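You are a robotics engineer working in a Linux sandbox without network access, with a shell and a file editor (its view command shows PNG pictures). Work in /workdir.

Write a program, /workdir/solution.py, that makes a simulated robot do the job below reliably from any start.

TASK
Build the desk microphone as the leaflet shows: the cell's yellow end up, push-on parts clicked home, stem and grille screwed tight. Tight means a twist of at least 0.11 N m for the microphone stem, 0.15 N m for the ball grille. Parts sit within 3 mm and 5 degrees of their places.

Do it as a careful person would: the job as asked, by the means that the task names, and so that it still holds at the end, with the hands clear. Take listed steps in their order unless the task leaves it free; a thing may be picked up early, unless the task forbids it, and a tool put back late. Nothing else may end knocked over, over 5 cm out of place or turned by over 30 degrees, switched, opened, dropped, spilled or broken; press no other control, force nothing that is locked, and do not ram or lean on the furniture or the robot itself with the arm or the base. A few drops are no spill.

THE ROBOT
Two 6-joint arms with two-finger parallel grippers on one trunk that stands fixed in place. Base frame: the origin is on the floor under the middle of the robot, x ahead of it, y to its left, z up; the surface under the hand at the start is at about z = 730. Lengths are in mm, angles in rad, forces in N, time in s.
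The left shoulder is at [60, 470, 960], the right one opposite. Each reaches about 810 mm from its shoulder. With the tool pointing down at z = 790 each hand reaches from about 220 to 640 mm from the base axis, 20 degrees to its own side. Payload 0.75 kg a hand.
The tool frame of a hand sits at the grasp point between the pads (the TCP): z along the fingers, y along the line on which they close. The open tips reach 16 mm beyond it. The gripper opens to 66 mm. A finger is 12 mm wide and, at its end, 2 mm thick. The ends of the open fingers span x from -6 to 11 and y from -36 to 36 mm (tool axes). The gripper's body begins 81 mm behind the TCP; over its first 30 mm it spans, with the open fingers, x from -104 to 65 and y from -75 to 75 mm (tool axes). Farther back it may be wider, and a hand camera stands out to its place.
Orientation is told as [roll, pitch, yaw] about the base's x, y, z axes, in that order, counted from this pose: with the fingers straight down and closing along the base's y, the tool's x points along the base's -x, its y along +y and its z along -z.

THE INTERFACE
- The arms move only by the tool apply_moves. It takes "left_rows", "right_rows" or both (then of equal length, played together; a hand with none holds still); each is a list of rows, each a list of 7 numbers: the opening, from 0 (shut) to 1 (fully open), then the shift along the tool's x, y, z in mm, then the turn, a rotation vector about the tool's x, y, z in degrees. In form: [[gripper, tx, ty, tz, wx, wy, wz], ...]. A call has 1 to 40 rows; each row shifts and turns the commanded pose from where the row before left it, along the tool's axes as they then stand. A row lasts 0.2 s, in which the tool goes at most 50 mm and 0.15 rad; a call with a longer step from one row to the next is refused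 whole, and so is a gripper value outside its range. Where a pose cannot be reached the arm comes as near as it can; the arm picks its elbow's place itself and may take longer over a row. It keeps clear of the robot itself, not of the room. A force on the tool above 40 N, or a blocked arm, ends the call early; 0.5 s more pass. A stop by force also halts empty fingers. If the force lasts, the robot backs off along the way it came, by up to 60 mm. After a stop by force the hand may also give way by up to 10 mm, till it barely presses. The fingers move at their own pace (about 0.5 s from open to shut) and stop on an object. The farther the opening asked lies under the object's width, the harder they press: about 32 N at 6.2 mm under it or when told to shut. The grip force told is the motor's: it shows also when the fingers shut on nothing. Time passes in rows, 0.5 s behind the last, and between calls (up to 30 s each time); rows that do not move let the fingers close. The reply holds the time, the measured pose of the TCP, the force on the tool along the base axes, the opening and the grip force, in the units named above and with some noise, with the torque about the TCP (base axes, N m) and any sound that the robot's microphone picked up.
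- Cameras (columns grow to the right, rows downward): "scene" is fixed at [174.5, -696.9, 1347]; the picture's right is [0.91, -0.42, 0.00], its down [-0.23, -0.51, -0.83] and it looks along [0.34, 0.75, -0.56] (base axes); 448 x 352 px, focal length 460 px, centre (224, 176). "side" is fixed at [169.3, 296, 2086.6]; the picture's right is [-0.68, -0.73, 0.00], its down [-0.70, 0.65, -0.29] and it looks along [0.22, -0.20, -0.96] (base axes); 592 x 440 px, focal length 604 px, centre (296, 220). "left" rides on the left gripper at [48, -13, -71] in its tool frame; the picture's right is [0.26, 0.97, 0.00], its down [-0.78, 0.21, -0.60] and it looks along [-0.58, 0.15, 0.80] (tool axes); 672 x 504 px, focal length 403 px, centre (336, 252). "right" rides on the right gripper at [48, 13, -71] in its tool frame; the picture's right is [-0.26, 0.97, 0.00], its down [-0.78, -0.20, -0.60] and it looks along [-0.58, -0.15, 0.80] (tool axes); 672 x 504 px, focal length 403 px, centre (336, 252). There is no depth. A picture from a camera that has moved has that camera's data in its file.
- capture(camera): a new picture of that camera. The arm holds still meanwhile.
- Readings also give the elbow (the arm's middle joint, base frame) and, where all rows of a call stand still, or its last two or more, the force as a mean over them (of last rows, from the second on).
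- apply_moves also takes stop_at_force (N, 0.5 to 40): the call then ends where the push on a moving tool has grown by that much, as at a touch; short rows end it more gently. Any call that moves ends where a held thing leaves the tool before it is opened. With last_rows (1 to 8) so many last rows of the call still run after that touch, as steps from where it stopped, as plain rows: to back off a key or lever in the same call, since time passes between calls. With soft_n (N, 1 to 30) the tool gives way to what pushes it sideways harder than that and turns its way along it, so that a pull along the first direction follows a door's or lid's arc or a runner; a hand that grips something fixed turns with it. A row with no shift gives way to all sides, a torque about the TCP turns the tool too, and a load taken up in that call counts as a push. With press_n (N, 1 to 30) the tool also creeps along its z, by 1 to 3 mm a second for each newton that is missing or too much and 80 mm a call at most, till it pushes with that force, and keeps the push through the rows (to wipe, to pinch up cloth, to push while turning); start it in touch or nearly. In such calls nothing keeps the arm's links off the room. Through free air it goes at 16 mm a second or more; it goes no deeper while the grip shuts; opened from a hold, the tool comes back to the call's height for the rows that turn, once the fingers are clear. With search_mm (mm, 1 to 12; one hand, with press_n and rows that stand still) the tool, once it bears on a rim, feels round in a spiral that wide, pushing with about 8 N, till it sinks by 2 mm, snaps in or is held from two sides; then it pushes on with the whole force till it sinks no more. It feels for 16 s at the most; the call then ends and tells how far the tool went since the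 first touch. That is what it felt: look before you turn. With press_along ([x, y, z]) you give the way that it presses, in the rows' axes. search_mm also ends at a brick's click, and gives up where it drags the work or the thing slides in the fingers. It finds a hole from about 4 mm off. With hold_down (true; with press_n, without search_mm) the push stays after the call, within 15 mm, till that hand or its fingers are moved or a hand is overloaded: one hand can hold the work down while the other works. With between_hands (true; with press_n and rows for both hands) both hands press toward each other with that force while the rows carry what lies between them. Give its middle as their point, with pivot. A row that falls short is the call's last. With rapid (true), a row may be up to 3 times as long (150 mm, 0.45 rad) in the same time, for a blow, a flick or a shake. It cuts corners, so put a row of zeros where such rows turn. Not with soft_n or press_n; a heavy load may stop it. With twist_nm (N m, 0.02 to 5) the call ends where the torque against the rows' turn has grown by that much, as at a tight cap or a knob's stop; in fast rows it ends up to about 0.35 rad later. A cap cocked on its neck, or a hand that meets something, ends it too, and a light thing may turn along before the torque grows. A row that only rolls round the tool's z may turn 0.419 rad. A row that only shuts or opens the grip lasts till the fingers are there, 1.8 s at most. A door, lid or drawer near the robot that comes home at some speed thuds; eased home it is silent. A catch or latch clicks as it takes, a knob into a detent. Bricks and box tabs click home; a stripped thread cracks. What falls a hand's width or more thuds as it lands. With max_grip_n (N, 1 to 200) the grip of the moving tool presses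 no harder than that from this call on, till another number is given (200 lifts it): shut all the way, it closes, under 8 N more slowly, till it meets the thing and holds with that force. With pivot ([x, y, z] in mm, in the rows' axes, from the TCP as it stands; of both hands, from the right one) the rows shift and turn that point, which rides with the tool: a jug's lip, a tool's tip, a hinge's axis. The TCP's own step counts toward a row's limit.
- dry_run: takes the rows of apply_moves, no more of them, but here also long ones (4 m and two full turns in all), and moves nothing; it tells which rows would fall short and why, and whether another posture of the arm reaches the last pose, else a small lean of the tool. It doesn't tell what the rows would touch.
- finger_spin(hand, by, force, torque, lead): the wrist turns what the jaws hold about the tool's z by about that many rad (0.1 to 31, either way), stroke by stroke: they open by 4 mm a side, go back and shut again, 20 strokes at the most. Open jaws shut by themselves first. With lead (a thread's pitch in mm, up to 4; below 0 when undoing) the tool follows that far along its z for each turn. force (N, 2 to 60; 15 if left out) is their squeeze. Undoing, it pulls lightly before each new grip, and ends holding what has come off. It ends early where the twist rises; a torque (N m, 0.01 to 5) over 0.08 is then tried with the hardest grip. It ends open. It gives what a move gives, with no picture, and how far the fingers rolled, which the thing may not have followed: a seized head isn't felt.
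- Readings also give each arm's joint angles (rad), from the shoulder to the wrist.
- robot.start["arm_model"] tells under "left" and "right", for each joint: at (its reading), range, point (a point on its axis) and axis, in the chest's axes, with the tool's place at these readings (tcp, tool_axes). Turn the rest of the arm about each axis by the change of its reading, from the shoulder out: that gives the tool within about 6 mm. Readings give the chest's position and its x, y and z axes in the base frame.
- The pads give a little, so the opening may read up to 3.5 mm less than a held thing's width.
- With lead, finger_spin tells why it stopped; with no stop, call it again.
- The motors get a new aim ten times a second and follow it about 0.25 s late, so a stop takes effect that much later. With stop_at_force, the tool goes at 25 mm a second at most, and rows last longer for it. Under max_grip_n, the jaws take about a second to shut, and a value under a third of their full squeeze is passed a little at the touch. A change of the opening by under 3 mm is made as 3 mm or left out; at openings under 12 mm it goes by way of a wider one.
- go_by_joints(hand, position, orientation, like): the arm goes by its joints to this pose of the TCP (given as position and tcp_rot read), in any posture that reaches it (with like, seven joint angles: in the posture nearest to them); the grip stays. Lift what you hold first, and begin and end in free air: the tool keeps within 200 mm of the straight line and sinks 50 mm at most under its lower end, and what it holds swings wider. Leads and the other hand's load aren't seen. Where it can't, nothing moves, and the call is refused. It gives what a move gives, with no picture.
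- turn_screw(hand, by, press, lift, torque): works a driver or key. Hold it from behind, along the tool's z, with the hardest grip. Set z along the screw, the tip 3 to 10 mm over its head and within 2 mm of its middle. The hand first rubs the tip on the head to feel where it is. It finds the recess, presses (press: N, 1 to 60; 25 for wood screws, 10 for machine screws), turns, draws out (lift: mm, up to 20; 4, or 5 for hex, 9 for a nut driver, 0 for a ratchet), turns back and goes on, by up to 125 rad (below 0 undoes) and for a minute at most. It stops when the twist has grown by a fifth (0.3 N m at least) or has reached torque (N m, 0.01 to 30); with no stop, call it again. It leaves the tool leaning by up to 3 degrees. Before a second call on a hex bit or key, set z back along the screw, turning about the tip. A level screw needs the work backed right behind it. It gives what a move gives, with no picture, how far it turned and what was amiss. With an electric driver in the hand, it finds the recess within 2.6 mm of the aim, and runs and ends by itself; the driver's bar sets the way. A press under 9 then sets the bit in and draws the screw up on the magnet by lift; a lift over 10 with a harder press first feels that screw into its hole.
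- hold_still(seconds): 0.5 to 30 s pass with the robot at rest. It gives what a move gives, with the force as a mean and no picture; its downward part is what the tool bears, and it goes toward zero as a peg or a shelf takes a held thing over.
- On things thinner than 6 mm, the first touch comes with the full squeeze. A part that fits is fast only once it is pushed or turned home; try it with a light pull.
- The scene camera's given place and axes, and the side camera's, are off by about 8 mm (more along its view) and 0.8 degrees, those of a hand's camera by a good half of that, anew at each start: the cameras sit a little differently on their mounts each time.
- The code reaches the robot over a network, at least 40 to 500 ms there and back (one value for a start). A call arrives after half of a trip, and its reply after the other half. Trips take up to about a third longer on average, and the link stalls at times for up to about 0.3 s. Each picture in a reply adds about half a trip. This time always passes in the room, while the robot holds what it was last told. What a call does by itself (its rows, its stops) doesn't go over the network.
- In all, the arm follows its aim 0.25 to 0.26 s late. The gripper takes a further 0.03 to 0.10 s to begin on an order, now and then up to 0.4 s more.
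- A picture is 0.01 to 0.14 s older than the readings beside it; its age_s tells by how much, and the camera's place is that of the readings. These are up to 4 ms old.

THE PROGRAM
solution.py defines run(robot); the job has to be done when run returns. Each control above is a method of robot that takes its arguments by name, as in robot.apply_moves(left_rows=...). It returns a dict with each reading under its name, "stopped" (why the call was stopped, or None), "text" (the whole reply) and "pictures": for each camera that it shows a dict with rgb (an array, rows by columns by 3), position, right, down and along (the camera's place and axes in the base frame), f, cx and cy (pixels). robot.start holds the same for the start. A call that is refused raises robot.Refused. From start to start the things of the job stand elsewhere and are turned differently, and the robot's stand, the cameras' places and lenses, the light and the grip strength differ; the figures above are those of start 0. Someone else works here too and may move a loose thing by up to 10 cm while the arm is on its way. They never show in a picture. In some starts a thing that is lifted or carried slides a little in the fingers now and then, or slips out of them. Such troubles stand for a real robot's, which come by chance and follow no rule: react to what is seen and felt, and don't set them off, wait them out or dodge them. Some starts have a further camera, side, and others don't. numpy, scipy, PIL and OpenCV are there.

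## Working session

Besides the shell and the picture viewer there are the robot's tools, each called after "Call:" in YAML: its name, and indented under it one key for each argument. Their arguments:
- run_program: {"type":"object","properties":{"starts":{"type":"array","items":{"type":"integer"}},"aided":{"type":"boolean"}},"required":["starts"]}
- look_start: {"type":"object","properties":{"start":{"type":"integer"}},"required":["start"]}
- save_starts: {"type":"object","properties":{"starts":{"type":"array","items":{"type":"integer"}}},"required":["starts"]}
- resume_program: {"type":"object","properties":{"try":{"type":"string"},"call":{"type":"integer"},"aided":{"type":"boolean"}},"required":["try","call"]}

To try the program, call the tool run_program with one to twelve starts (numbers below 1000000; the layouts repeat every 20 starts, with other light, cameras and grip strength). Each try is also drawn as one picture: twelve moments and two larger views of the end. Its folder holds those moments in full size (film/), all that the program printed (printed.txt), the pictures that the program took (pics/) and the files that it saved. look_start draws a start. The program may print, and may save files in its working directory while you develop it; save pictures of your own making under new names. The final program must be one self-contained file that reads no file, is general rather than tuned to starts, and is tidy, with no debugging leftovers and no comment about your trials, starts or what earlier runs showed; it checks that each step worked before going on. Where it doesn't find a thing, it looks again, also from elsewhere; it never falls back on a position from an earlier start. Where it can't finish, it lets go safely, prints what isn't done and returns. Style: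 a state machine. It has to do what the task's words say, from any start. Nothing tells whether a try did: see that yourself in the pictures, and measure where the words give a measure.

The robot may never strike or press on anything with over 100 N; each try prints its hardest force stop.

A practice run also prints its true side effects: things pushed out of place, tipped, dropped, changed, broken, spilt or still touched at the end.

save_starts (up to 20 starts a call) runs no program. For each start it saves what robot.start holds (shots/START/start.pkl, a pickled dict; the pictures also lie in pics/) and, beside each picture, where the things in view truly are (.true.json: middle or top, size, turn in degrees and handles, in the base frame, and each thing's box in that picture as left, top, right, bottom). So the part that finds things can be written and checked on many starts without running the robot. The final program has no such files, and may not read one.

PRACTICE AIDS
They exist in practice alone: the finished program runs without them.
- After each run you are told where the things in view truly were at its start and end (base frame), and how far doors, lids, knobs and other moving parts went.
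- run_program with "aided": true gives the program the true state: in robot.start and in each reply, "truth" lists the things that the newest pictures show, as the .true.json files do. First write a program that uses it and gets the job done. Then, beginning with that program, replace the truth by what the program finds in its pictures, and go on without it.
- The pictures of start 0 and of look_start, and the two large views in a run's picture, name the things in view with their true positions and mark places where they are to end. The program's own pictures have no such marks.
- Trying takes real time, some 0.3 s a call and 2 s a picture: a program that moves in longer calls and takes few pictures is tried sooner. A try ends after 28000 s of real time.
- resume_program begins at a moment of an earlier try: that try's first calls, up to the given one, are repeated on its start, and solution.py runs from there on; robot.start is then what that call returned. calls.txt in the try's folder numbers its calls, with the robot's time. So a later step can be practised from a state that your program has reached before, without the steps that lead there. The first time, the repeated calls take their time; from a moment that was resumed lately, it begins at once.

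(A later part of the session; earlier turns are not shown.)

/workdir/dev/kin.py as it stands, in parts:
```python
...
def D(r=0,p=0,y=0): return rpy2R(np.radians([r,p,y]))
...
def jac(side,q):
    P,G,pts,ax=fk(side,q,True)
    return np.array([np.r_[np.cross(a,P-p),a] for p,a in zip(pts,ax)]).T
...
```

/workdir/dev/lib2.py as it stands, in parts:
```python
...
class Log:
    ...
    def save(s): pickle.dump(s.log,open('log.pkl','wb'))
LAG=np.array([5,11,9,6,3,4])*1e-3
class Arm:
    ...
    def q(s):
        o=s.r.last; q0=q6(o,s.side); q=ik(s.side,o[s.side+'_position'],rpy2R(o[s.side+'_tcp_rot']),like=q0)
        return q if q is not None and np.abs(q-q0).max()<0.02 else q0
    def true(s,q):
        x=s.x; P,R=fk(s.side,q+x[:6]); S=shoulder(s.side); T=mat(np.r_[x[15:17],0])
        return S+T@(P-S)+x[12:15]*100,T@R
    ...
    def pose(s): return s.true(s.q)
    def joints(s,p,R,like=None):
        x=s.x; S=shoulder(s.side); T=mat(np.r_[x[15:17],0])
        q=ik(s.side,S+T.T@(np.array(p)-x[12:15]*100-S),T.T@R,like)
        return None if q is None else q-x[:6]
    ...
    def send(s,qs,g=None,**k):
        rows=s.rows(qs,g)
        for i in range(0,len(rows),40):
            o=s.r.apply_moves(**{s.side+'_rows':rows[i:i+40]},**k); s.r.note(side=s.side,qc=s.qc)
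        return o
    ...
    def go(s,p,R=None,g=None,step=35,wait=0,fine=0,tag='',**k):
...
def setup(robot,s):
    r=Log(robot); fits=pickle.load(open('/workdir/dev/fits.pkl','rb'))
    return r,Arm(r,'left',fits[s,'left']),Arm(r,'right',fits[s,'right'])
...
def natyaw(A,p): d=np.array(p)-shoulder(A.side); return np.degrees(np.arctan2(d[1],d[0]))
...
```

Call:
run_program:
  starts: [11]
  aided: true

```text
start 11: the program ran to its end; ended at 138 s after 126 calls; force stops 0; side effects: none; picture: runs/005_start11/film.png
truly, at the start (base frame, mm): microphone cell middle [466.0, -96.0, 765.0], turned 103.0 degrees; channel colour ring middle [497.0, -271.0, 745.0], turned 168.0 degrees; gain wheel knob middle [333.0, 108.0, 748.0], turned -64.0 degrees; talk button cap middle [298.0, 245.0, 748.0], turned 142.0 degrees; microphone stem middle [379.0, 137.0, 750.0], turned 169.0 degrees; microphone barrel middle [412.0, 305.0, 756.0], turned 50.0 degrees; ball grille middle [306.0, -217.0, 768.0], turned -7.0 degrees; microphone capsule middle [518.0, -322.0, 753.0], turned -51.0 degrees; microphone base middle [423.0, 0.0, 758.0], turned -90.0 degrees; microphone work board middle [478.0, 0.0, 750.0], turned -90.0 degrees; microphone leaflet middle [642.0, 0.0, 873.0], turned -90.0 degrees
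truly, at the end (base frame, mm): microphone cell middle [466.0, -96.0, 765.0], turned 103.0 degrees; channel colour ring middle [497.0, -271.0, 745.0], turned 168.0 degrees; gain wheel knob middle [342.0, 20.0, 777.0], turned -89.0 degrees; talk button cap middle [350.0, -22.0, 773.0], turned 139.0 degrees; microphone stem middle [379.0, 140.0, 750.0], turned 79.0 degrees; microphone barrel middle [400.0, 315.0, 756.0], turned 140.0 degrees; ball grille middle [306.0, -217.0, 768.0], turned -7.0 degrees; microphone capsule middle [518.0, -322.0, 753.0], turned -51.0 degrees; microphone base middle [367.0, 11.0, 758.0], turned -77.0 degrees; microphone work board middle [478.0, 0.0, 750.0], turned -90.0 degrees; microphone leaflet middle [642.0, 0.0, 873.0], turned -90.0 degrees
rr [-0.2  0.7  0.3] [-0.6 -0.5  0.6] F [2.9, -4.9, -1.4] Tz 0.08 w 39.5 0.1 
80 l  at [335.2 105.7 785.2] err [ 0.3  0.1 -0.5] [ 0.1 -0.1  0.1] F [0.8, -2.0, -0.9] Tz 0.08 w 39.5 0.1 
87 l  at [333.2 105.7 759.6] err [-1.6  0.1 -1.2] [-0.2  0.2 -0.3] F [0.0, -1.4, 0.4] Tz 0.05 w 39.5 0.1 
89 l grip at [332.6 106.5 758.5] err [-2.2  0.9 -2.3] [-0.1  0.2 -0.3] F [2.3, -3.1, -1.1] Tz -0.01 w 20.5 33.5 
off [ 0.98  0.   18.47]
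91 l  at [334.4 107.1 840.6] err [-0.4  1.5 -0.2] [-0.2 -0.1 -0.1] F [-0.2, -0.4, -2.4] Tz 0.0 w 20.5 33.0 
93 l  at [337.6  32.6 834.1] err [-0.2 -0.5  0.4] [-0.1 -0.1 -0.1] F [-3.8, 6.4, 0.8] Tz 0.0 w 20.1 33.6 
100 l  at [337.3  31.3 806.1] err [-0.6 -1.8  0.3] [-0.5  0.2  0.4] F [1.3, -1.8, -2.3] Tz 0.01 w 20.1 33.0 
108 l  at [335.3  31.7 797.2] err [-2.5 -1.4  0.4] [ 0.   0.2 -0.4] F [-3.5, 6.3, 1.1] Tz 0.01 w 20.1 33.2 
110 l dz0 at [335.3  31.3 794.3] err [-2.6 -1.8  0.5] [-0.1  0.  -0.3] F [-0.1, -0.4, 5.7] Tz -0.03 w 20.1 33.0 
111 l dz-3 at [335.4  31.2 794.2] err [-2.4 -1.8  3.4] [-0.2 -0.  -0.3] F [-0.7, 1.2, 8.5] Tz -0.05 w 20.1 32.8 
112 l dz-6 at [335.8  30.8 793.9] err [-2.  -2.2  6.2] [-0.3 -0.1 -0.3] F [-1.9, 1.8, 9.7] Tz -0.06 w 20.1 33.0 
113 l dz-9 at [335.9  30.7 793.9] err [-1.9 -2.3  9.2] [-0.3 -0.1 -0.3] F [-4.3, 5.3, 12.2] Tz 0.02 w 20.1 32.8 
114 l dz-12 at [336.3  30.4 793.5] err [-1.5 -2.7 11.7] [-0.4 -0.3 -0.2] F [-4.4, 8.6, 16.5] Tz 0.0 w 19.8 32.7 
115 l dz-16 at [336.8  29.7 793.6] err [-1.1 -3.4 15.9] [-0.6 -0.3 -0.2] F [-6.5, 9.6, 21.6] Tz -0.03 w 19.4 33.3 
116 l dz-20 at [338.3  27.3 793.4] err [ 0.5 -5.8 19.6] [-0.9 -0.6 -0.2] F [-5.8, 10.9, 23.0] Tz 0.02 w 19.4 33.5 
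117 l dz-25 at [339.6  25.5 792.5] err [ 1.8 -7.6 23.7] [-1.4 -0.9 -0.1] F [-6.5, 8.0, 25.6] Tz 0.0 w 19.4 32.7 
118 l dz-30 at [340.9  23.3 788.9] err [ 3.1 -9.7 25.2] [-1.8 -1.1 -0.1] F [-5.6, 6.5, 24.2] Tz 0.02 w 19.8 32.4 
119 l dz-36 at [342.7  21.1 781.2] err [  4.8 -11.9  23.4] [-2.3 -1.5 -0.1] F [0.6, -0.4, 21.3] Tz -0.08 w 19.8 32.8 
    {'base': ([367.0, 11.0, 758.0], -77.0, 0), 'knob': ([342.0, 20.0, 777.0], -89.0, 43)}
122 l  at [342.6  21.  781. ] err [-0.1 -0.1 -0.2] [0. 0. 0.] F [-1.8, 2.3, -0.3] Tz 0.0 w 19.4 33.3 
123 l grip at [342.5  21.1 782.4] err [-0.1 -0.   1.2] [ 0.1  0.1 -0.1] F [-3.4, 5.0, 0.3] Tz -0.01 w 39.5 0.0 
124 l  at [342.3  21.9 838.3] err [-0.4  0.8 -2.9] [ 0.1 -0.   0.2] F [1.5, 0.3, -2.8] Tz -0.05 w 39.5 0.0 
    {'base': ([367.0, 11.0, 758.0], -77.0, 0), 'knob': ([342.0, 20.0, 777.0], -89.0, 43)}
```

```bash
cd /workdir; cat runs/005_start11/printed.txt | cut -c1-220
```

```text
1 r  at [ 298.1 -329.7 1021.4] err [-1.9  0.3  1.4] [ 0.7  0.  -0.2] F [3.3, 2.3, 1.1] Tz -0.08 w 66.1 0.1 
7 l  at [445.    0.7 822.7] err [ 0.2  0.4 -0.3] [ 0.  -0.1  0.1] F [2.4, -2.6, -0.8] Tz -0.05 w 30.0 0.1 
14 l  at [445.3  -0.3 782.5] err [ 0.5 -0.6 -0.5] [-0.  -0.3 -0.2] F [-2.2, 2.8, -0.3] Tz -0.04 w 30.0 0.0 
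16 l grip at [445.7  -0.3 782.7] err [ 0.9 -0.6 -0.3] [-0.1 -0.3 -0.1] F [3.0, -3.2, -0.2] Tz -0.02 w 9.1 32.6 
18 l  at [388.2  17.3 783. ] err [31.4 17.  -0. ] [ 0.2 -1.3  2.8] F [14.9, -6.1, 0.4] Tz 0.01 w 9.1 33.2 
    {'base': ([367.0, 12.0, 758.0], -77.0, 0), 'stem': ([379.0, 140.0, 750.0], 79.0, 90), 'barrel': ([400.0, 315.0, 756.0], 140.0, 90)}
21 l  at [388.   17.  782.9] err [-0.2 -0.3 -0.1] [0.  0.  0.1] F [1.0, 0.0, 0.7] Tz -0.05 w 9.1 33.3 
22 l grip at [388.4  16.8 783. ] err [ 0.2 -0.5  0. ] [-0.2 -0.1  0.1] F [0.3, 0.7, 0.4] Tz -0.05 w 29.3 0.1 
23 l  at [386.5  16.6 860. ] err [-1.7 -0.7 -3. ] [-0.3  0.4  0. ] F [0.0, -0.2, -2.6] Tz 0.05 w 29.3 0.1 
    {'base': ([367.0, 12.0, 758.0], -77.0, 0), 'stem': ([379.0, 140.0, 750.0], 79.0, 90), 'barrel': ([400.0, 315.0, 756.0], 140.0, 90), 'cap': ([298.0, 245.0, 748.0], 142.0, 0), 'knob': ([333.0, 108.0, 748.0], -64.0, 0)}
25 l  at [298.6 239.3 842.9] err [-1.6 -3.6  2.1] [-0.9 -0.1  0.4] F [2.7, -3.1, -2.0] Tz 0.08 w 39.1 0.0 
32 l  at [299.9 243.3 785.7] err [-0.3  0.3 -0.1] [-0.2  0.2  0.2] F [-0.2, 0.2, -1.1] Tz 0.04 w 39.1 0.1 
37 l  at [300.4 242.6 761. ] err [ 0.2 -0.4  0.2] [-0.2 -0.1 -0.2] F [-1.7, 1.7, 0.5] Tz 0.08 w 39.1 0.0 
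39 l grip at [301.  242.6 760.9] err [ 0.8 -0.4  0.1] [-0.1 -0.2 -0.4] F [-2.2, 2.2, 0.8] Tz -0.04 w 20.9 32.7 
off [ 3.89  0.   20.85]
41 l  at [300.5 242.6 843. ] err [ 0.3 -0.3  2.2] [-0.9 -0.4  0. ] F [-1.2, -0.6, -3.3] Tz 0.05 w 20.9 33.0 
43 l  at [351.9 -21.1 833.4] err [-0.   2.9  0.5] [0.2 0.  0.2] F [-4.6, 7.6, -0.3] Tz 0.06 w 20.9 33.0 
50 l  at [353.1 -24.8 805.7] err [ 1.2 -0.8  0.9] [-0.2 -0.3  0.1] F [5.0, -8.3, -2.5] Tz -0.05 w 20.9 32.5 
58 l  at [350.8 -22.9 794.4] err [-1.1  1.1 -1.4] [0.3 0.2 0.1] F [-0.9, 2.2, -2.0] Tz 0.02 w 20.9 33.5 
60 l dz0 at [351.9 -24.  793.4] err [-0.   0.1  0.5] [-0.1 -0.   0.1] F [-3.9, 6.8, 1.0] Tz 0.01 w 20.9 33.0 
61 l dz-3 at [352.1 -24.1 792. ] err [ 0.2 -0.   2.1] [-0.1 -0.   0.1] F [-4.3, 8.1, 1.8] Tz 0.02 w 20.9 33.4 
62 l dz-6 at [352.  -24.2 789. ] err [ 0.1 -0.1  2.2] [-0.   0.   0.1] F [-4.3, 5.9, 1.6] Tz 0.03 w 20.9 32.6 
63 l dz-9 at [352.5 -24.9 786.4] err [ 0.6 -0.8  2.6] [-0.   0.   0.1] F [-5.6, 9.2, 2.2] Tz 0.02 w 20.9 33.2 
64 l dz-12 at [352.7 -25.1 786.3] err [ 0.8 -1.   5.5] [0.  0.1 0.1] F [-6.2, 12.4, 6.0] Tz 0.01 w 20.9 32.9 
65 l dz-16 at [352.5 -24.6 785.2] err [ 0.6 -0.6  8.4] [0.  0.  0.1] F [-2.4, 2.7, 10.7] Tz 0.01 w 20.9 33.1 {'heard': 'snap'}
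66 l dz-20 at [352.6 -24.8 785.1] err [ 0.7 -0.8 12.3] [-0.1 -0.1  0. ] F [-1.1, 2.8, 15.2] Tz -0.06 w 20.9 33.3 
67 l dz-25 at [353.1 -25.4 784.6] err [ 1.2 -1.4 16.7] [-0.3 -0.2  0.1] F [-5.6, 7.3, 14.7] Tz -0.02 w 20.5 32.7 
68 l dz-30 at [353.8 -26.5 783.9] err [ 1.9 -2.5 21.1] [-0.6 -0.4  0.1] F [-7.0, 10.6, 18.1] Tz -0.02 w 20.5 33.0 
69 l dz-36 at [354.4 -27.9 781.2] err [ 2.5 -3.9 24.4] [-0.9 -0.7  0. ] F [-7.4, 12.0, 19.1] Tz -0.07 w 20.1 32.5 
    {'base': ([367.0, 11.0, 758.0], -77.0, 0), 'cap': ([350.0, -21.0, 773.0], 139.0, 0)}
72 l  at [354.5 -28.3 780.4] err [ 0.1 -0.4 -0.8] [-0.2  0.   0. ] F [0.2, 0.8, -4.0] Tz -0.06 w 19.4 32.8 
73 l grip at [355.9 -27.9 780.7] err [ 1.5  0.  -0.5] [-0.1 -0.2  0.2] F [5.6, -8.6, -0.5] Tz -0.01 w 39.5 0.0 
74 l  at [356.2 -27.1 841.9] err [1.7 0.9 0.7] [-0.1 -0.2  0.3] F [1.0, -0.1, -2.5] Tz 0.0 w 39.5 0.0 
    {'base': ([367.0, 11.0, 758.0], -77.0, 0), 'cap': ([350.0, -21.0, 773.0], 139.0, 0)}
77 l  at [334.6 106.3 841. ] err [-0.2  0.7  0.3] [-0.6 -0.5  0.6] F [2.9, -4.9, -1.4] Tz 0.08 w 39.5 0.1 
80 l  at [335.2 105.7 785.2] err [ 0.3  0.1 -0.5] [ 0.1 -0.1  0.1] F [0.8, -2.0, -0.9] Tz 0.08 w 39.5 0.1 
87 l  at [333.2 105.7 759.6] err [-1.6  0.1 -1.2] [-0.2  0.2 -0.3] F [0.0, -1.4, 0.4] Tz 0.05 w 39.5 0.1 
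89 l grip at [332.6 106.5 758.5] err [-2.2  0.9 -2.3] [-0.1  0.2 -0.3] F [2.3, -3.1, -1.1] Tz -0.01 w 20.5 33.5 
off [ 0.98  0.   18.47]
91 l  at [334.4 107.1 840.6] err [-0.4  1.5 -0.2] [-0.2 -0.1 -0.1] F [-0.2, -0.4, -2.4] Tz 0.0 w 20.5 33.0 
93 l  at [337.6  32.6 834.1] err [-0.2 -0.5  0.4] [-0.1 -0.1 -0.1] F [-3.8, 6.4, 0.8] Tz 0.0 w 20.1 33.6 
100 l  at [337.3  31.3 806.1] err [-0.6 -1.8  0.3] [-0.5  0.2  0.4] F [1.3, -1.8, -2.3] Tz 0.01 w 20.1 33.0 
108 l  at [335.3  31.7 797.2] err [-2.5 -1.4  0.4] [ 0.   0.2 -0.4] F [-3.5, 6.3, 1.1] Tz 0.01 w 20.1 33.2 
110 l dz0 at [335.3  31.3 794.3] err [-2.6 -1.8  0.5] [-0.1  0.  -0.3] F [-0.1, -0.4, 5.7] Tz -0.03 w 20.1 33.0 
111 l dz-3 at [335.4  31.2 794.2] err [-2.4 -1.8  3.4] [-0.2 -0.  -0.3] F [-0.7, 1.2, 8.5] Tz -0.05 w 20.1 32.8 
112 l dz-6 at [335.8  30.8 793.9] err [-2.  -2.2  6.2] [-0.3 -0.1 -0.3] F [-1.9, 1.8, 9.7] Tz -0.06 w 20.1 33.0 
113 l dz-9 at [335.9  30.7 793.9] err [-1.9 -2.3  9.2] [-0.3 -0.1 -0.3] F [-4.3, 5.3, 12.2] Tz 0.02 w 20.1 32.8 
114 l dz-12 at [336.3  30.4 793.5] err [-1.5 -2.7 11.7] [-0.4 -0.3 -0.2] F [-4.4, 8.6, 16.5] Tz 0.0 w 19.8 32.7 
115 l dz-16 at [336.8  29.7 793.6] err [-1.1 -3.4 15.9] [-0.6 -0.3 -0.2] F [-6.5, 9.6, 21.6] Tz -0.03 w 19.4 33.3 
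116 l dz-20 at [338.3  27.3 793.4] err [ 0.5 -5.8 19.6] [-0.9 -0.6 -0.2] F [-5.8, 10.9, 23.0] Tz 0.02 w 19.4 33.5 
117 l dz-25 at [339.6  25.5 792.5] err [ 1.8 -7.6 23.7] [-1.4 -0.9 -0.1] F [-6.5, 8.0, 25.6] Tz 0.0 w 19.4 32.7 
118 l dz-30 at [340.9  23.3 788.9] err [ 3.1 -9.7 25.2] [-1.8 -1.1 -0.1] F [-5.6, 6.5, 24.2] Tz 0.02 w 19.8 32.4 
119 l dz-36 at [342.7  21.1 781.2] err [  4.8 -11.9  23.4] [-2.3 -1.5 -0.1] F [0.6, -0.4, 21.3] Tz -0.08 w 19.8 32.8 
    {'base': ([367.0, 11.0, 758.0], -77.0, 0), 'knob': ([342.0, 20.0, 777.0], -89.0, 43)}
122 l  at [342.6  21.  781. ] err [-0.1 -0.1 -0.2] [0. 0. 0.] F [-1.8, 2.3, -0.3] Tz 0.0 w 19.4 33.3 
123 l grip at [342.5  21.1 782.4] err [-0.1 -0.   1.2] [ 0.1  0.1 -0.1] F [-3.4, 5.0, 0.3] Tz -0.01 w 39.5 0.0 
124 l  at [342.3  21.9 838.3] err [-0.4  0.8 -2.9] [ 0.1 -0.   0.2] F [1.5, 0.3, -2.8] Tz -0.05 w 39.5 0.0 
    {'base': ([367.0, 11.0, 758.0], -77.0, 0), 'knob': ([342.0, 20.0, 777.0], -89.0, 43)}
```

```bash
cd /workdir; cat > dev/x_2.py <<'E'
def run(robot):
    r,L,R=setup(robot,11)
    try: main(r,L,R)
    finally: r.save()
def main(r,L,R):
    R.go([300,-330,1020],D())
    A=L
    for pos in ([350,0,830],[380,200,830]):
        A.go(pos,D(0,0,natyaw(A,pos))); q0=A.joints(*A.aim)
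        def degauss(q,a0,a1,n,hold):
            qs=[]
            for k,a in enumerate(np.linspace(a0,a1,n)): qs+=[q+LAG*a*(-1)**k]*hold
            A.send(qs+[q]); return A.q-q,A.pose[0]-A.true(q)[0]
        for hold,n in ((1,16),(2,10),(2,16),(3,12)):
            for rep in range(3):
                A.send([q0+np.random.randn(6)*0.02]*2)
                e,d=degauss(q0,1.7,0.6,n,hold); print('dg',hold,n,(e*1000).round(1),d.round(1))
        r.hold_still(seconds=5); print('held',((A.q-q0)*1000).round(1),(A.pose[0]-A.true(q0)[0]).round(1))
        if pos[1]: break
        for j in (0,1,2,3,4):
            degauss(q0,1.7,0.6,10,2); p0=A.pose[0]; Jc=jac(A.side,q0)[:3,j]; out=[]; qa=A.q[j]
            seq=list(range(2,25,2))+list(range(22,-17,-2))
            for c in seq:
                A.send([q0+np.eye(6)[j]*c*1e-3]); out.append((A.pose[0]-p0)@Jc/(Jc@Jc)*1000)
            print('j',j,' '.join(f'{c}:{o:.1f}' for c,o in zip(seq,out)))
            cr=[]
            for k in range(4): r.hold_still(seconds=1); cr.append((A.pose[0]-p0)@Jc/(Jc@Jc)*1000)
            print('  creep',np.round(cr,1))
E
cat dev/kin.py dev/lib2.py dev/x_2.py > solution.py
```

```text
(no output)
```

Call:
run_program:
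  starts: [11]
  aided: true

```text
start 11: the program ran to its end; ended at 396 s after 238 calls; force stops 0; side effects: none; picture: runs/006_start11/film.png
truly, at the start (base frame, mm): microphone cell middle [466.0, -96.0, 765.0], turned 103.0 degrees; channel colour ring middle [497.0, -271.0, 745.0], turned 168.0 degrees; gain wheel knob middle [333.0, 108.0, 748.0], turned -64.0 degrees; talk button cap middle [298.0, 245.0, 748.0], turned 142.0 degrees; microphone stem middle [379.0, 137.0, 750.0], turned 169.0 degrees; microphone barrel middle [412.0, 305.0, 756.0], turned 50.0 degrees; ball grille middle [306.0, -217.0, 768.0], turned -7.0 degrees; microphone capsule middle [518.0, -322.0, 753.0], turned -51.0 degrees; microphone base middle [423.0, 0.0, 758.0], turned -90.0 degrees; microphone work board middle [478.0, 0.0, 750.0], turned -90.0 degrees; microphone leaflet middle [642.0, 0.0, 873.0], turned -90.0 degrees
truly, at the end (base frame, mm): microphone cell middle [466.0, -96.0, 765.0], turned 103.0 degrees; channel colour ring middle [497.0, -271.0, 745.0], turned 168.0 degrees; gain wheel knob middle [333.0, 108.0, 748.0], turned -64.0 degrees; talk button cap middle [298.0, 245.0, 748.0], turned 142.0 degrees; microphone stem middle [379.0, 137.0, 750.0], turned 169.0 degrees; microphone barrel middle [412.0, 305.0, 756.0], turned 50.0 degrees; ball grille middle [306.0, -217.0, 768.0], turned -7.0 degrees; microphone capsule middle [518.0, -322.0, 753.0], turned -51.0 degrees; microphone base middle [423.0, 0.0, 758.0], turned -90.0 degrees; microphone work board middle [478.0, 0.0, 750.0], turned -90.0 degrees; microphone leaflet middle [642.0, 0.0, 873.0], turned -90.0 degrees
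[ 1.2  1.7 -5.5]
dg 3 12 [  1.1  14.6 -12.6  -1.4   4.7   2.2] [ 0.1 -0.7 -4.5]
dg 3 12 [ 1.3 14.7 -6.8 -0.5  6.7  1.1] [-1.3  0.9 -6.2]
dg 3 12 [ -0.9   9.2 -11.2   0.6   7.5  -1.5] [ 0.6 -0.1 -1.9]
held [ -1.1  10.1 -13.1   0.6   7.5  -1.6] [ 0.9 -0.4 -1.9]
j 0 2:-0.0 4:0.4 6:2.9 8:3.6 10:6.2 12:8.7 14:9.5 16:12.1 18:14.1 20:15.4 22:18.5 24:19.3 22:19.7 20:19.9 18:19.4 16:19.4 14:19.1 12:17.3 10:13.5 8:12.8 6:12.8 4:9.0 2:7.6 0:4.6 -2:2.8 -4:1.7 -6:-1.6 -8:-2.6 -10:-5.2 -12:-7.2 -14:-8.1 -16:-8.5
  creep [-8.6 -9.  -9.2 -9.7]
j 1 2:0.3 4:0.3 6:0.3 8:0.6 10:0.7 12:1.8 14:3.8 16:6.0 18:6.2 20:12.2 22:12.1 24:12.2 22:12.2 20:12.2 18:12.1 16:11.0 14:11.0 12:10.8 10:10.9 8:9.3 6:9.1 4:12.0 2:11.9 0:11.8 -2:11.4 -4:10.9 -6:10.4 -8:9.5 -10:9.0 -12:6.8 -14:6.2 -16:4.6
  creep [ 0.9 -0.1 -0.7 -1.5]
j 2 2:3.1 4:6.2 6:5.7 8:4.8 10:6.4 12:8.9 14:8.8 16:9.9 18:12.8 20:17.8 22:21.5 24:23.3 22:23.1 20:23.7 18:20.3 16:21.0 14:20.5 12:19.0 10:13.2 8:10.5 6:7.8 4:7.5 2:3.6 0:-0.5 -2:-5.0 -4:-5.0 -6:-5.1 -8:-4.5 -10:-6.0 -12:-6.3 -14:-6.1 -16:-14.0
  creep [-15.2 -15.9 -16.8 -17.5]
j 3 2:0.3 4:5.9 6:5.9 8:5.9 10:11.5 12:11.5 14:11.4 16:17.0 18:17.0 20:17.0 22:23.4 24:23.6 22:23.6 20:24.0 18:24.2 16:24.2 14:24.2 12:15.1 10:15.1 8:12.8 6:12.8 4:12.8 2:5.0 0:5.3 -2:5.2 -4:4.8 -6:4.9 -8:5.2 -10:-4.3 -12:-4.4 -14:-4.1 -16:-4.3
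  creep [-4.4 -4.6 -4.3 -4.8]
j 4 2:5.6 4:5.2 6:5.2 8:10.7 10:10.7 12:10.2 14:16.3 16:16.3 18:16.3 20:21.2 22:21.9 24:21.5 22:21.9 20:21.5 18:21.5 16:21.3 14:20.7 12:14.1 10:12.7 8:12.3 6:4.1 4:6.4 2:6.1 0:0.1 -2:-4.3 -4:-7.7 -6:-16.5 -8:-14.5 -10:-14.1 -12:-13.4 -14:-19.2 -16:-17.0
  creep [-16.7 -17.2 -17.2 -17.2]
213 l  at [382.3 199.4 823.8] err [ 2.3 -0.6 -6.2] [0.1 0.5 0.2] F [4.2, -2.9, -2.0] Tz 0.05 w 66.1 0.2 
dg 1 16 [ 0.4  7.7  3.   9.6 -3.6 -6.1] [-2.2 -0.4 -4. ]
dg 1 16 [-1.9  7.7  0.4  7.2 -4.2 -7. ] [-0.5 -0.1 -3.4]
dg 1 16 [-1.4 10.5  0.1  9.7 -3.5 -5.9] [-1.2 -0.3 -4.5]
dg 2 10 [ -0.2  -1.2   9.6   7.4 -16.5  -5.9] [-0.8 -0.7 -1.8]
dg 2 10 [ -1.7   4.7   6.1   7.2 -10.7  -4.5] [-0.9  0.2 -3.4]
dg 2 10 [-0.   8.4 -2.9  5.  -3.5 -2.8] [ 0.  -1.  -2.9]
dg 2 16 [-1.5  8.6  3.6  9.5 -3.2 -7.9] [-2.   0.5 -4.5]
dg 2 16 [-1.6  6.6 -2.7 10.  -4.8 -6.2] [ 0.3 -1.4 -2.1]
dg 2 16 [-0.3  4.1  3.3  7.4 -8.5 -5.2] [-0.8 -0.7 -2.5]
dg 3 12 [-1.  11.4 -2.5  9.7 -8.  -9.3] [ 0.1 -1.5 -4.2]
dg 3 12 [-3.   8.3  4.   5.8 -8.5 -8.1] [-0.5  0.9 -4.5]
dg 3 12 [-2.4 11.4 -2.4  9.7 -7.  -8.7] [ 0.3 -0.9 -4.2]
held [-2.3  9.7  0.6  9.6 -8.3 -8.6] [-0.2 -0.5 -4.2]
```

```bash
cd /workdir; head -16 runs/006_start11/printed.txt | cut -c1-320
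```

```text
1 r  at [ 298.  -329.9 1021.5] err [-2.   0.1  1.5] [ 1.   0.  -0.3] F [3.3, 2.3, 1.2] Tz -0.08 w 66.1 0.1 
2 l  at [348.2  -0.9 827.2] err [-1.8 -0.9 -2.8] [0.3 0.  0.2] F [-4.3, 7.0, 1.5] Tz 0.12 w 66.1 0.0 
dg 1 16 [  0.3  17.  -23.7  -2.4  11.3   0.2] [ 1.4 -1.6 -2.6]
dg 1 16 [ 1.7 13.  -5.7 -1.5 -0.6  3.1] [-0.6 -0.3 -5.6]
dg 1 16 [ 1.6 10.2 -9.3 -2.5  1.5 -1.8] [ 0.2 -1.  -3. ]
dg 2 10 [-1.3 20.7 -7.8  0.4  0.6 -0.4] [ 0.2  1.  -9.3]
dg 2 10 [-0.1 11.4 -4.   0.5  0.2  0.8] [-0.2  0.4 -5.2]
dg 2 10 [ 0.5  7.  -0.8 -1.6 -3.7 -0.9] [ 0.1 -0.  -3.7]
dg 2 16 [ 0.3 12.9 -4.4  0.4  5.  -1.1] [-1.   1.2 -5.9]
dg 2 16 [  1.1  11.2 -14.3  -1.4   4.7  -0.8] [ 0.6 -1.5 -2.1]
dg 2 16 [-2.9 12.  -4.1 -1.7  1.5 -1.6] [ 1.2  1.7 -5.5]
dg 3 12 [  1.1  14.6 -12.6  -1.4   4.7   2.2] [ 0.1 -0.7 -4.5]
dg 3 12 [ 1.3 14.7 -6.8 -0.5  6.7  1.1] [-1.3  0.9 -6.2]
dg 3 12 [ -0.9   9.2 -11.2   0.6   7.5  -1.5] [ 0.6 -0.1 -1.9]
held [ -1.1  10.1 -13.1   0.6   7.5  -1.6] [ 0.9 -0.4 -1.9]
j 0 2:-0.0 4:0.4 6:2.9 8:3.6 10:6.2 12:8.7 14:9.5 16:12.1 18:14.1 20:15.4 22:18.5 24:19.3 22:19.7 20:19.9 18:19.4 16:19.4 14:19.1 12:17.3 10:13.5 8:12.8 6:12.8 4:9.0 2:7.6 0:4.6 -2:2.8 -4:1.7 -6:-1.6 -8:-2.6 -10:-5.2 -12:-7.2 -14:-8.1 -16:-8.5
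```

```bash
cd /workdir; ls; ls dev runs; cat dev/kin.py; cat dev/lib2.py
```

```text
dev
pics
runs
shots
solution.py
start0
v
dev:
cal.pkl
fing.py
fits.pkl
geo.py
kin.py
leaf.py
leaf1.py
leaf2.py
leaf3.py
leaf4.py
leaf5.py
leaf6.py
leaf7.py
leafpose.pkl
lib0.py
lib1.py
lib2.py
mont.py
tex.pkl
x_1.py
x_2.py
x_cal.py
x_geo.py

runs:
002_start0
003_start0
003_start11
003_start5
004_start11
005_start11
006_start11
import numpy as np, cv2, pickle, time
from scipy.spatial.transform import Rotation as Rot
R0=np.diag([-1.,1.,-1.])
def rpy2R(a): return Rot.from_euler('xyz',a).as_matrix()@R0
def R2rpy(R): return Rot.from_matrix(R@R0).as_euler('xyz')
def rv(R): return Rot.from_matrix(R).as_rotvec()
def mat(v): return Rot.from_rotvec(v).as_matrix()
def D(r=0,p=0,y=0): return rpy2R(np.radians([r,p,y]))
def Rx(a): c,s=np.cos(a),np.sin(a); return np.array([[1,0,0],[0,c,-s],[0,s,c]])
def Ry(a): c,s=np.cos(a),np.sin(a); return np.array([[c,0,s],[0,1,0],[-s,0,c]])
def Rz(a): c,s=np.cos(a),np.sin(a); return np.array([[c,-s,0],[s,c,0],[0,0,1]])
UP=np.array([59.55,0,300.]); FORE=300.; HAND=199.7
LO=np.array([-3.05,-1.81,0.2,-3.05,-1.83,-3.05]); HI=np.array([3.05,1.2217,3.1,3.05,2.19,3.05])
def sgn(side): return 1 if side=='right' else -1
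def shoulder(side): return np.array([60.,-470.*sgn(side),960.])
def fk(side,q,full=False):
    s=sgn(side); S=shoulder(side)
    A=Rz(s*q[0]); B=A@Ry(q[1]); E=S+B@UP; C=B@Ry(q[2]); W=E+C[:,2]*FORE
    Dm=C@Rz(s*q[3]); F=Dm@Ry(q[4]); G=F@Rz(s*q[5]); P=W+G[:,2]*HAND
    if full: return P,G,[S,S,E,W,W,W],[s*A[:,2],B[:,1],C[:,1],s*C[:,2],F[:,1],s*G[:,2]]
    return P,G
def jac(side,q):
    P,G,pts,ax=fk(side,q,True)
    return np.array([np.r_[np.cross(a,P-p),a] for p,a in zip(pts,ax)]).T
def ik(side,p,R,like=None):
    s=sgn(side); w=np.array(p)-R[:,2]*HAND-shoulder(side)
    a=np.arctan2(w[1],w[0]); r=np.hypot(w[0],w[1]); d=np.hypot(r,w[2]); U=np.linalg.norm(UP); off=np.arctan2(UP[0],UP[2])
    c=(d*d-U*U-FORE*FORE)/(2*U*FORE)
    if abs(c)>1: return None
    b=np.arccos(c); q2=np.arctan2(r,w[2])-np.arctan2(FORE*np.sin(b),U+FORE*c)-off; q3=b+off
    M=(Rz(a)@Ry(q2+q3)).T@R
    q5=np.arccos(np.clip(M[2,2],-1,1)); q4=np.arctan2(M[1,2],M[0,2]); q6=np.arctan2(M[2,1],-M[2,0])
    q=np.array([s*a,q2,q3,s*q4,q5,s*q6])
    if like is not None:
        wr=lambda x:(x+np.pi)%(2*np.pi)-np.pi
        q_=np.array([q[0],q[1],q[2],wr(q[3]+np.pi),-q[4],wr(q[5]+np.pi)])
        if np.abs(q_-like).sum()<np.abs(q-like).sum(): q=q_
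    return q
def ok(q,m=0.03): return q is not None and (q>LO+m).all() and (q<HI-m).all()
def q6(o,side): return np.delete(np.array(o[side+'_joint angles']),2)
CAMR={'left':mat([-0.5441,-0.4188,1.2639]),'right':mat([-0.4487,-0.5827,1.7593])}
CAMT={'left':np.array([48.0,-12.7,-70.6]),'right':np.array([48.0,12.7,-70.6])}
np.set_printoptions(suppress=True,linewidth=200,precision=2)
class Log:
    def __init__(s,robot):
        s.r=robot; s.log=[]; s.last=robot.start; s.Refused=robot.Refused; s.add('start',{},robot.start)
    def add(s,n,k,o):
        d={a:b for a,b in o.items() if a!='pictures'}
        d['pictures']={c:{**{a:b for a,b in p.items() if a!='rgb'},'png':cv2.imencode('.png',p['rgb'][:,:,::-1])[1]} for c,p in o.get('pictures',{}).items()}
        s.log.append(dict(name=n,args=k,out=d))
    def __getattr__(s,n):
        f=getattr(s.r,n)
        def g(**k):
            o=f(**k); s.add(n,k,o)
            if 'left_position' in o: s.last=o
            return o
        return g
    def note(s,**k): s.log[-1].update(k)
    def save(s): pickle.dump(s.log,open('log.pkl','wb'))
LAG=np.array([5,11,9,6,3,4])*1e-3
class Arm:
    def __init__(s,robot,side,x):
        s.r=robot; s.side=side; s.g=s.w/66; s.x=x; s.qc=s.q; s.dir=np.zeros(6); s.bias=np.zeros(6)
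        s.aim=s.pose
    @property
    def w(s): return s.r.last[s.side+'_width']
    @property
    def q(s):
        o=s.r.last; q0=q6(o,s.side); q=ik(s.side,o[s.side+'_position'],rpy2R(o[s.side+'_tcp_rot']),like=q0)
        return q if q is not None and np.abs(q-q0).max()<0.02 else q0
    def true(s,q):
        x=s.x; P,R=fk(s.side,q+x[:6]); S=shoulder(s.side); T=mat(np.r_[x[15:17],0])
        return S+T@(P-S)+x[12:15]*100,T@R
    @property
    def pose(s): return s.true(s.q)
    def joints(s,p,R,like=None):
        x=s.x; S=shoulder(s.side); T=mat(np.r_[x[15:17],0])
        q=ik(s.side,S+T.T@(np.array(p)-x[12:15]*100-S),T.T@R,like)
        return None if q is None else q-x[:6]
    def rows(s,qs,g=None):
        if g is not None: s.g=g
        out=[]
        for q in qs:
            assert ok(q,0),('unreachable',q)
            p0,R0_=fk(s.side,s.qc); p1,R1=fk(s.side,q)
            out.append([float(v) for v in np.r_[min(s.g,1),R0_.T@(p1-p0),np.degrees(rv(R0_.T@R1))]]); s.qc=q
        return out
    def send(s,qs,g=None,**k):
        rows=s.rows(qs,g)
        for i in range(0,len(rows),40):
            o=s.r.apply_moves(**{s.side+'_rows':rows[i:i+40]},**k); s.r.note(side=s.side,qc=s.qc)
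        return o
    def path(s,p,R,step=35,ang=0.11):
        p0,R0_=s.aim; w=rv(R0_.T@R); d=np.array(p)-p0
        n=max(1,int(np.ceil(max(np.linalg.norm(d)/step,np.linalg.norm(w)/ang))))
        qs=[s.joints(p0+d*k/n,R0_@mat(w*k/n)) for k in range(n+1)]
        assert all(q is not None for q in qs),('unreachable',p)
        return np.array(qs)
    def go(s,p,R=None,g=None,step=35,wait=0,fine=0,tag='',**k):
        if R is None: R=s.aim[1]
        qs=s.path(p,R,step); s.aim=(np.array(p,float),R)
        dq=np.diff(qs,axis=0); tot=qs[-1]-qs[0]
        lag=LAG*np.clip(dq/0.002,-1,1)
        cmd=list(qs[1:]+lag+s.bias)
        o=s.send(cmd+[cmd[-1]]*wait,g,**k); s.dir=np.clip(dq[-1]/0.002,-1,1)
        if fine: o=s.settle(fine) or o
        s.say(tag,o); return o
    def settle(s,tol,n=6):
        qt=s.joints(*s.aim); o=None
        for it in range(n):
            P,R=s.pose
            if np.linalg.norm(P-s.aim[0])<tol and np.linalg.norm(rv(R@s.aim[1].T))<0.008: break
            e=qt-s.q; act=np.abs(e)>np.array([0.7,0.7,1,2,2,5])*1e-3
            nd=np.where(act,np.sign(e),0)
            step=np.where(act,e+(nd-s.dir)*LAG*0.7,-s.dir*LAG*0.5); s.bias=s.bias+np.where(act&(nd==s.dir),e*0.5,0)
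            s.dir=np.where(act,nd,s.dir*0.5)
            o=s.send([s.qc+step]*2)
        return o
    def say(s,tag,o):
        P,R=s.pose; extra={k:v for k,v in o.items() if not k.startswith(('left','right','chest')) and k not in ('text','clock','truth','pictures') and v is not None}
        print(len(s.r.log)-1,s.side[0],tag,'at',P.round(1),'err',(P-s.aim[0]).round(1),np.degrees(rv(R@s.aim[1].T)).round(1),'F',o[s.side+'_ft_force'],'Tz',o[s.side+'_wrist_torque'][2],'w',o[s.side+'_width'],o[s.side+'_grasp_force'],extra or '')
    def cap(s,cam=None,tag=''):
        o=s.r.capture(camera=cam or s.side); p=o['pictures'][cam or s.side]
        if cam is None:
            c=s.side; Rr=np.array([p['right'],p['down'],p['along']]).T@CAMR[c].T; q=ik(c,p['position']-Rr@CAMT[c],Rr,like=s.q)
            P,R=s.true(q); s.r.note(side=c,tag=tag,P=P,R=R,Pc=P+R@(CAMT[c]+s.x[6:9]*100),Rc=R@mat(s.x[9:12])@CAMR[c])
        return o
def things(o): 
    t=o['truth']; t=t['things'] if isinstance(t,dict) else t
    return {a['name'].split()[-1]:a for a in t}
def setup(robot,s):
    r=Log(robot); fits=pickle.load(open('/workdir/dev/fits.pkl','rb'))
    return r,Arm(r,'left',fits[s,'left']),Arm(r,'right',fits[s,'right'])
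def look(A,t,dist,yaw,pitch=0,tag='',up=0.0):
    R=D(0,pitch,yaw); c=A.side
    d=CAMR[c]@np.array([0,-up,1.]); p=np.array(t)-R@(CAMT[c]+d/np.linalg.norm(d)*dist)
    A.go(p,R,wait=2,tag=tag); return A.cap(tag=tag)
def resume(robot,s,run,call):
    r,L,R=setup(robot,s); log=pickle.load(open(f'/workdir/runs/{run}/log.pkl','rb'))[:call+1]; r.log=log
    r.last=[e['out'] for e in log if 'left_position' in e['out']][-1] if 'left_position' not in robot.start else robot.start
    for A in (L,R):
        es=[e for e in log if e.get('side')==A.side and 'qc' in e]
        if es: A.qc=es[-1]['qc']; A.g=es[-1]['args'][A.side+'_rows'][-1][0] if A.side+'_rows' in es[-1]['args'] else A.g
    return r,L,R
def natyaw(A,p): d=np.array(p)-shoulder(A.side); return np.degrees(np.arctan2(d[1],d[0]))
def grip(A,g,tag='grip',**k):
    o=A.send([A.qc],g=g,**k); A.say(tag,o); return o
def at(A,pt,R,off):  # tool pose that puts tool point off at pt
    return np.array(pt,float)-R@np.array(off,float),R
def tr(r,names):
    o=r.capture(camera='side'); T=things(o); print('   ',{n:(T[n]['centre'],T[n]['yaw'],T[n]['tilt']) for n in names.split() if n in T}); return T
```

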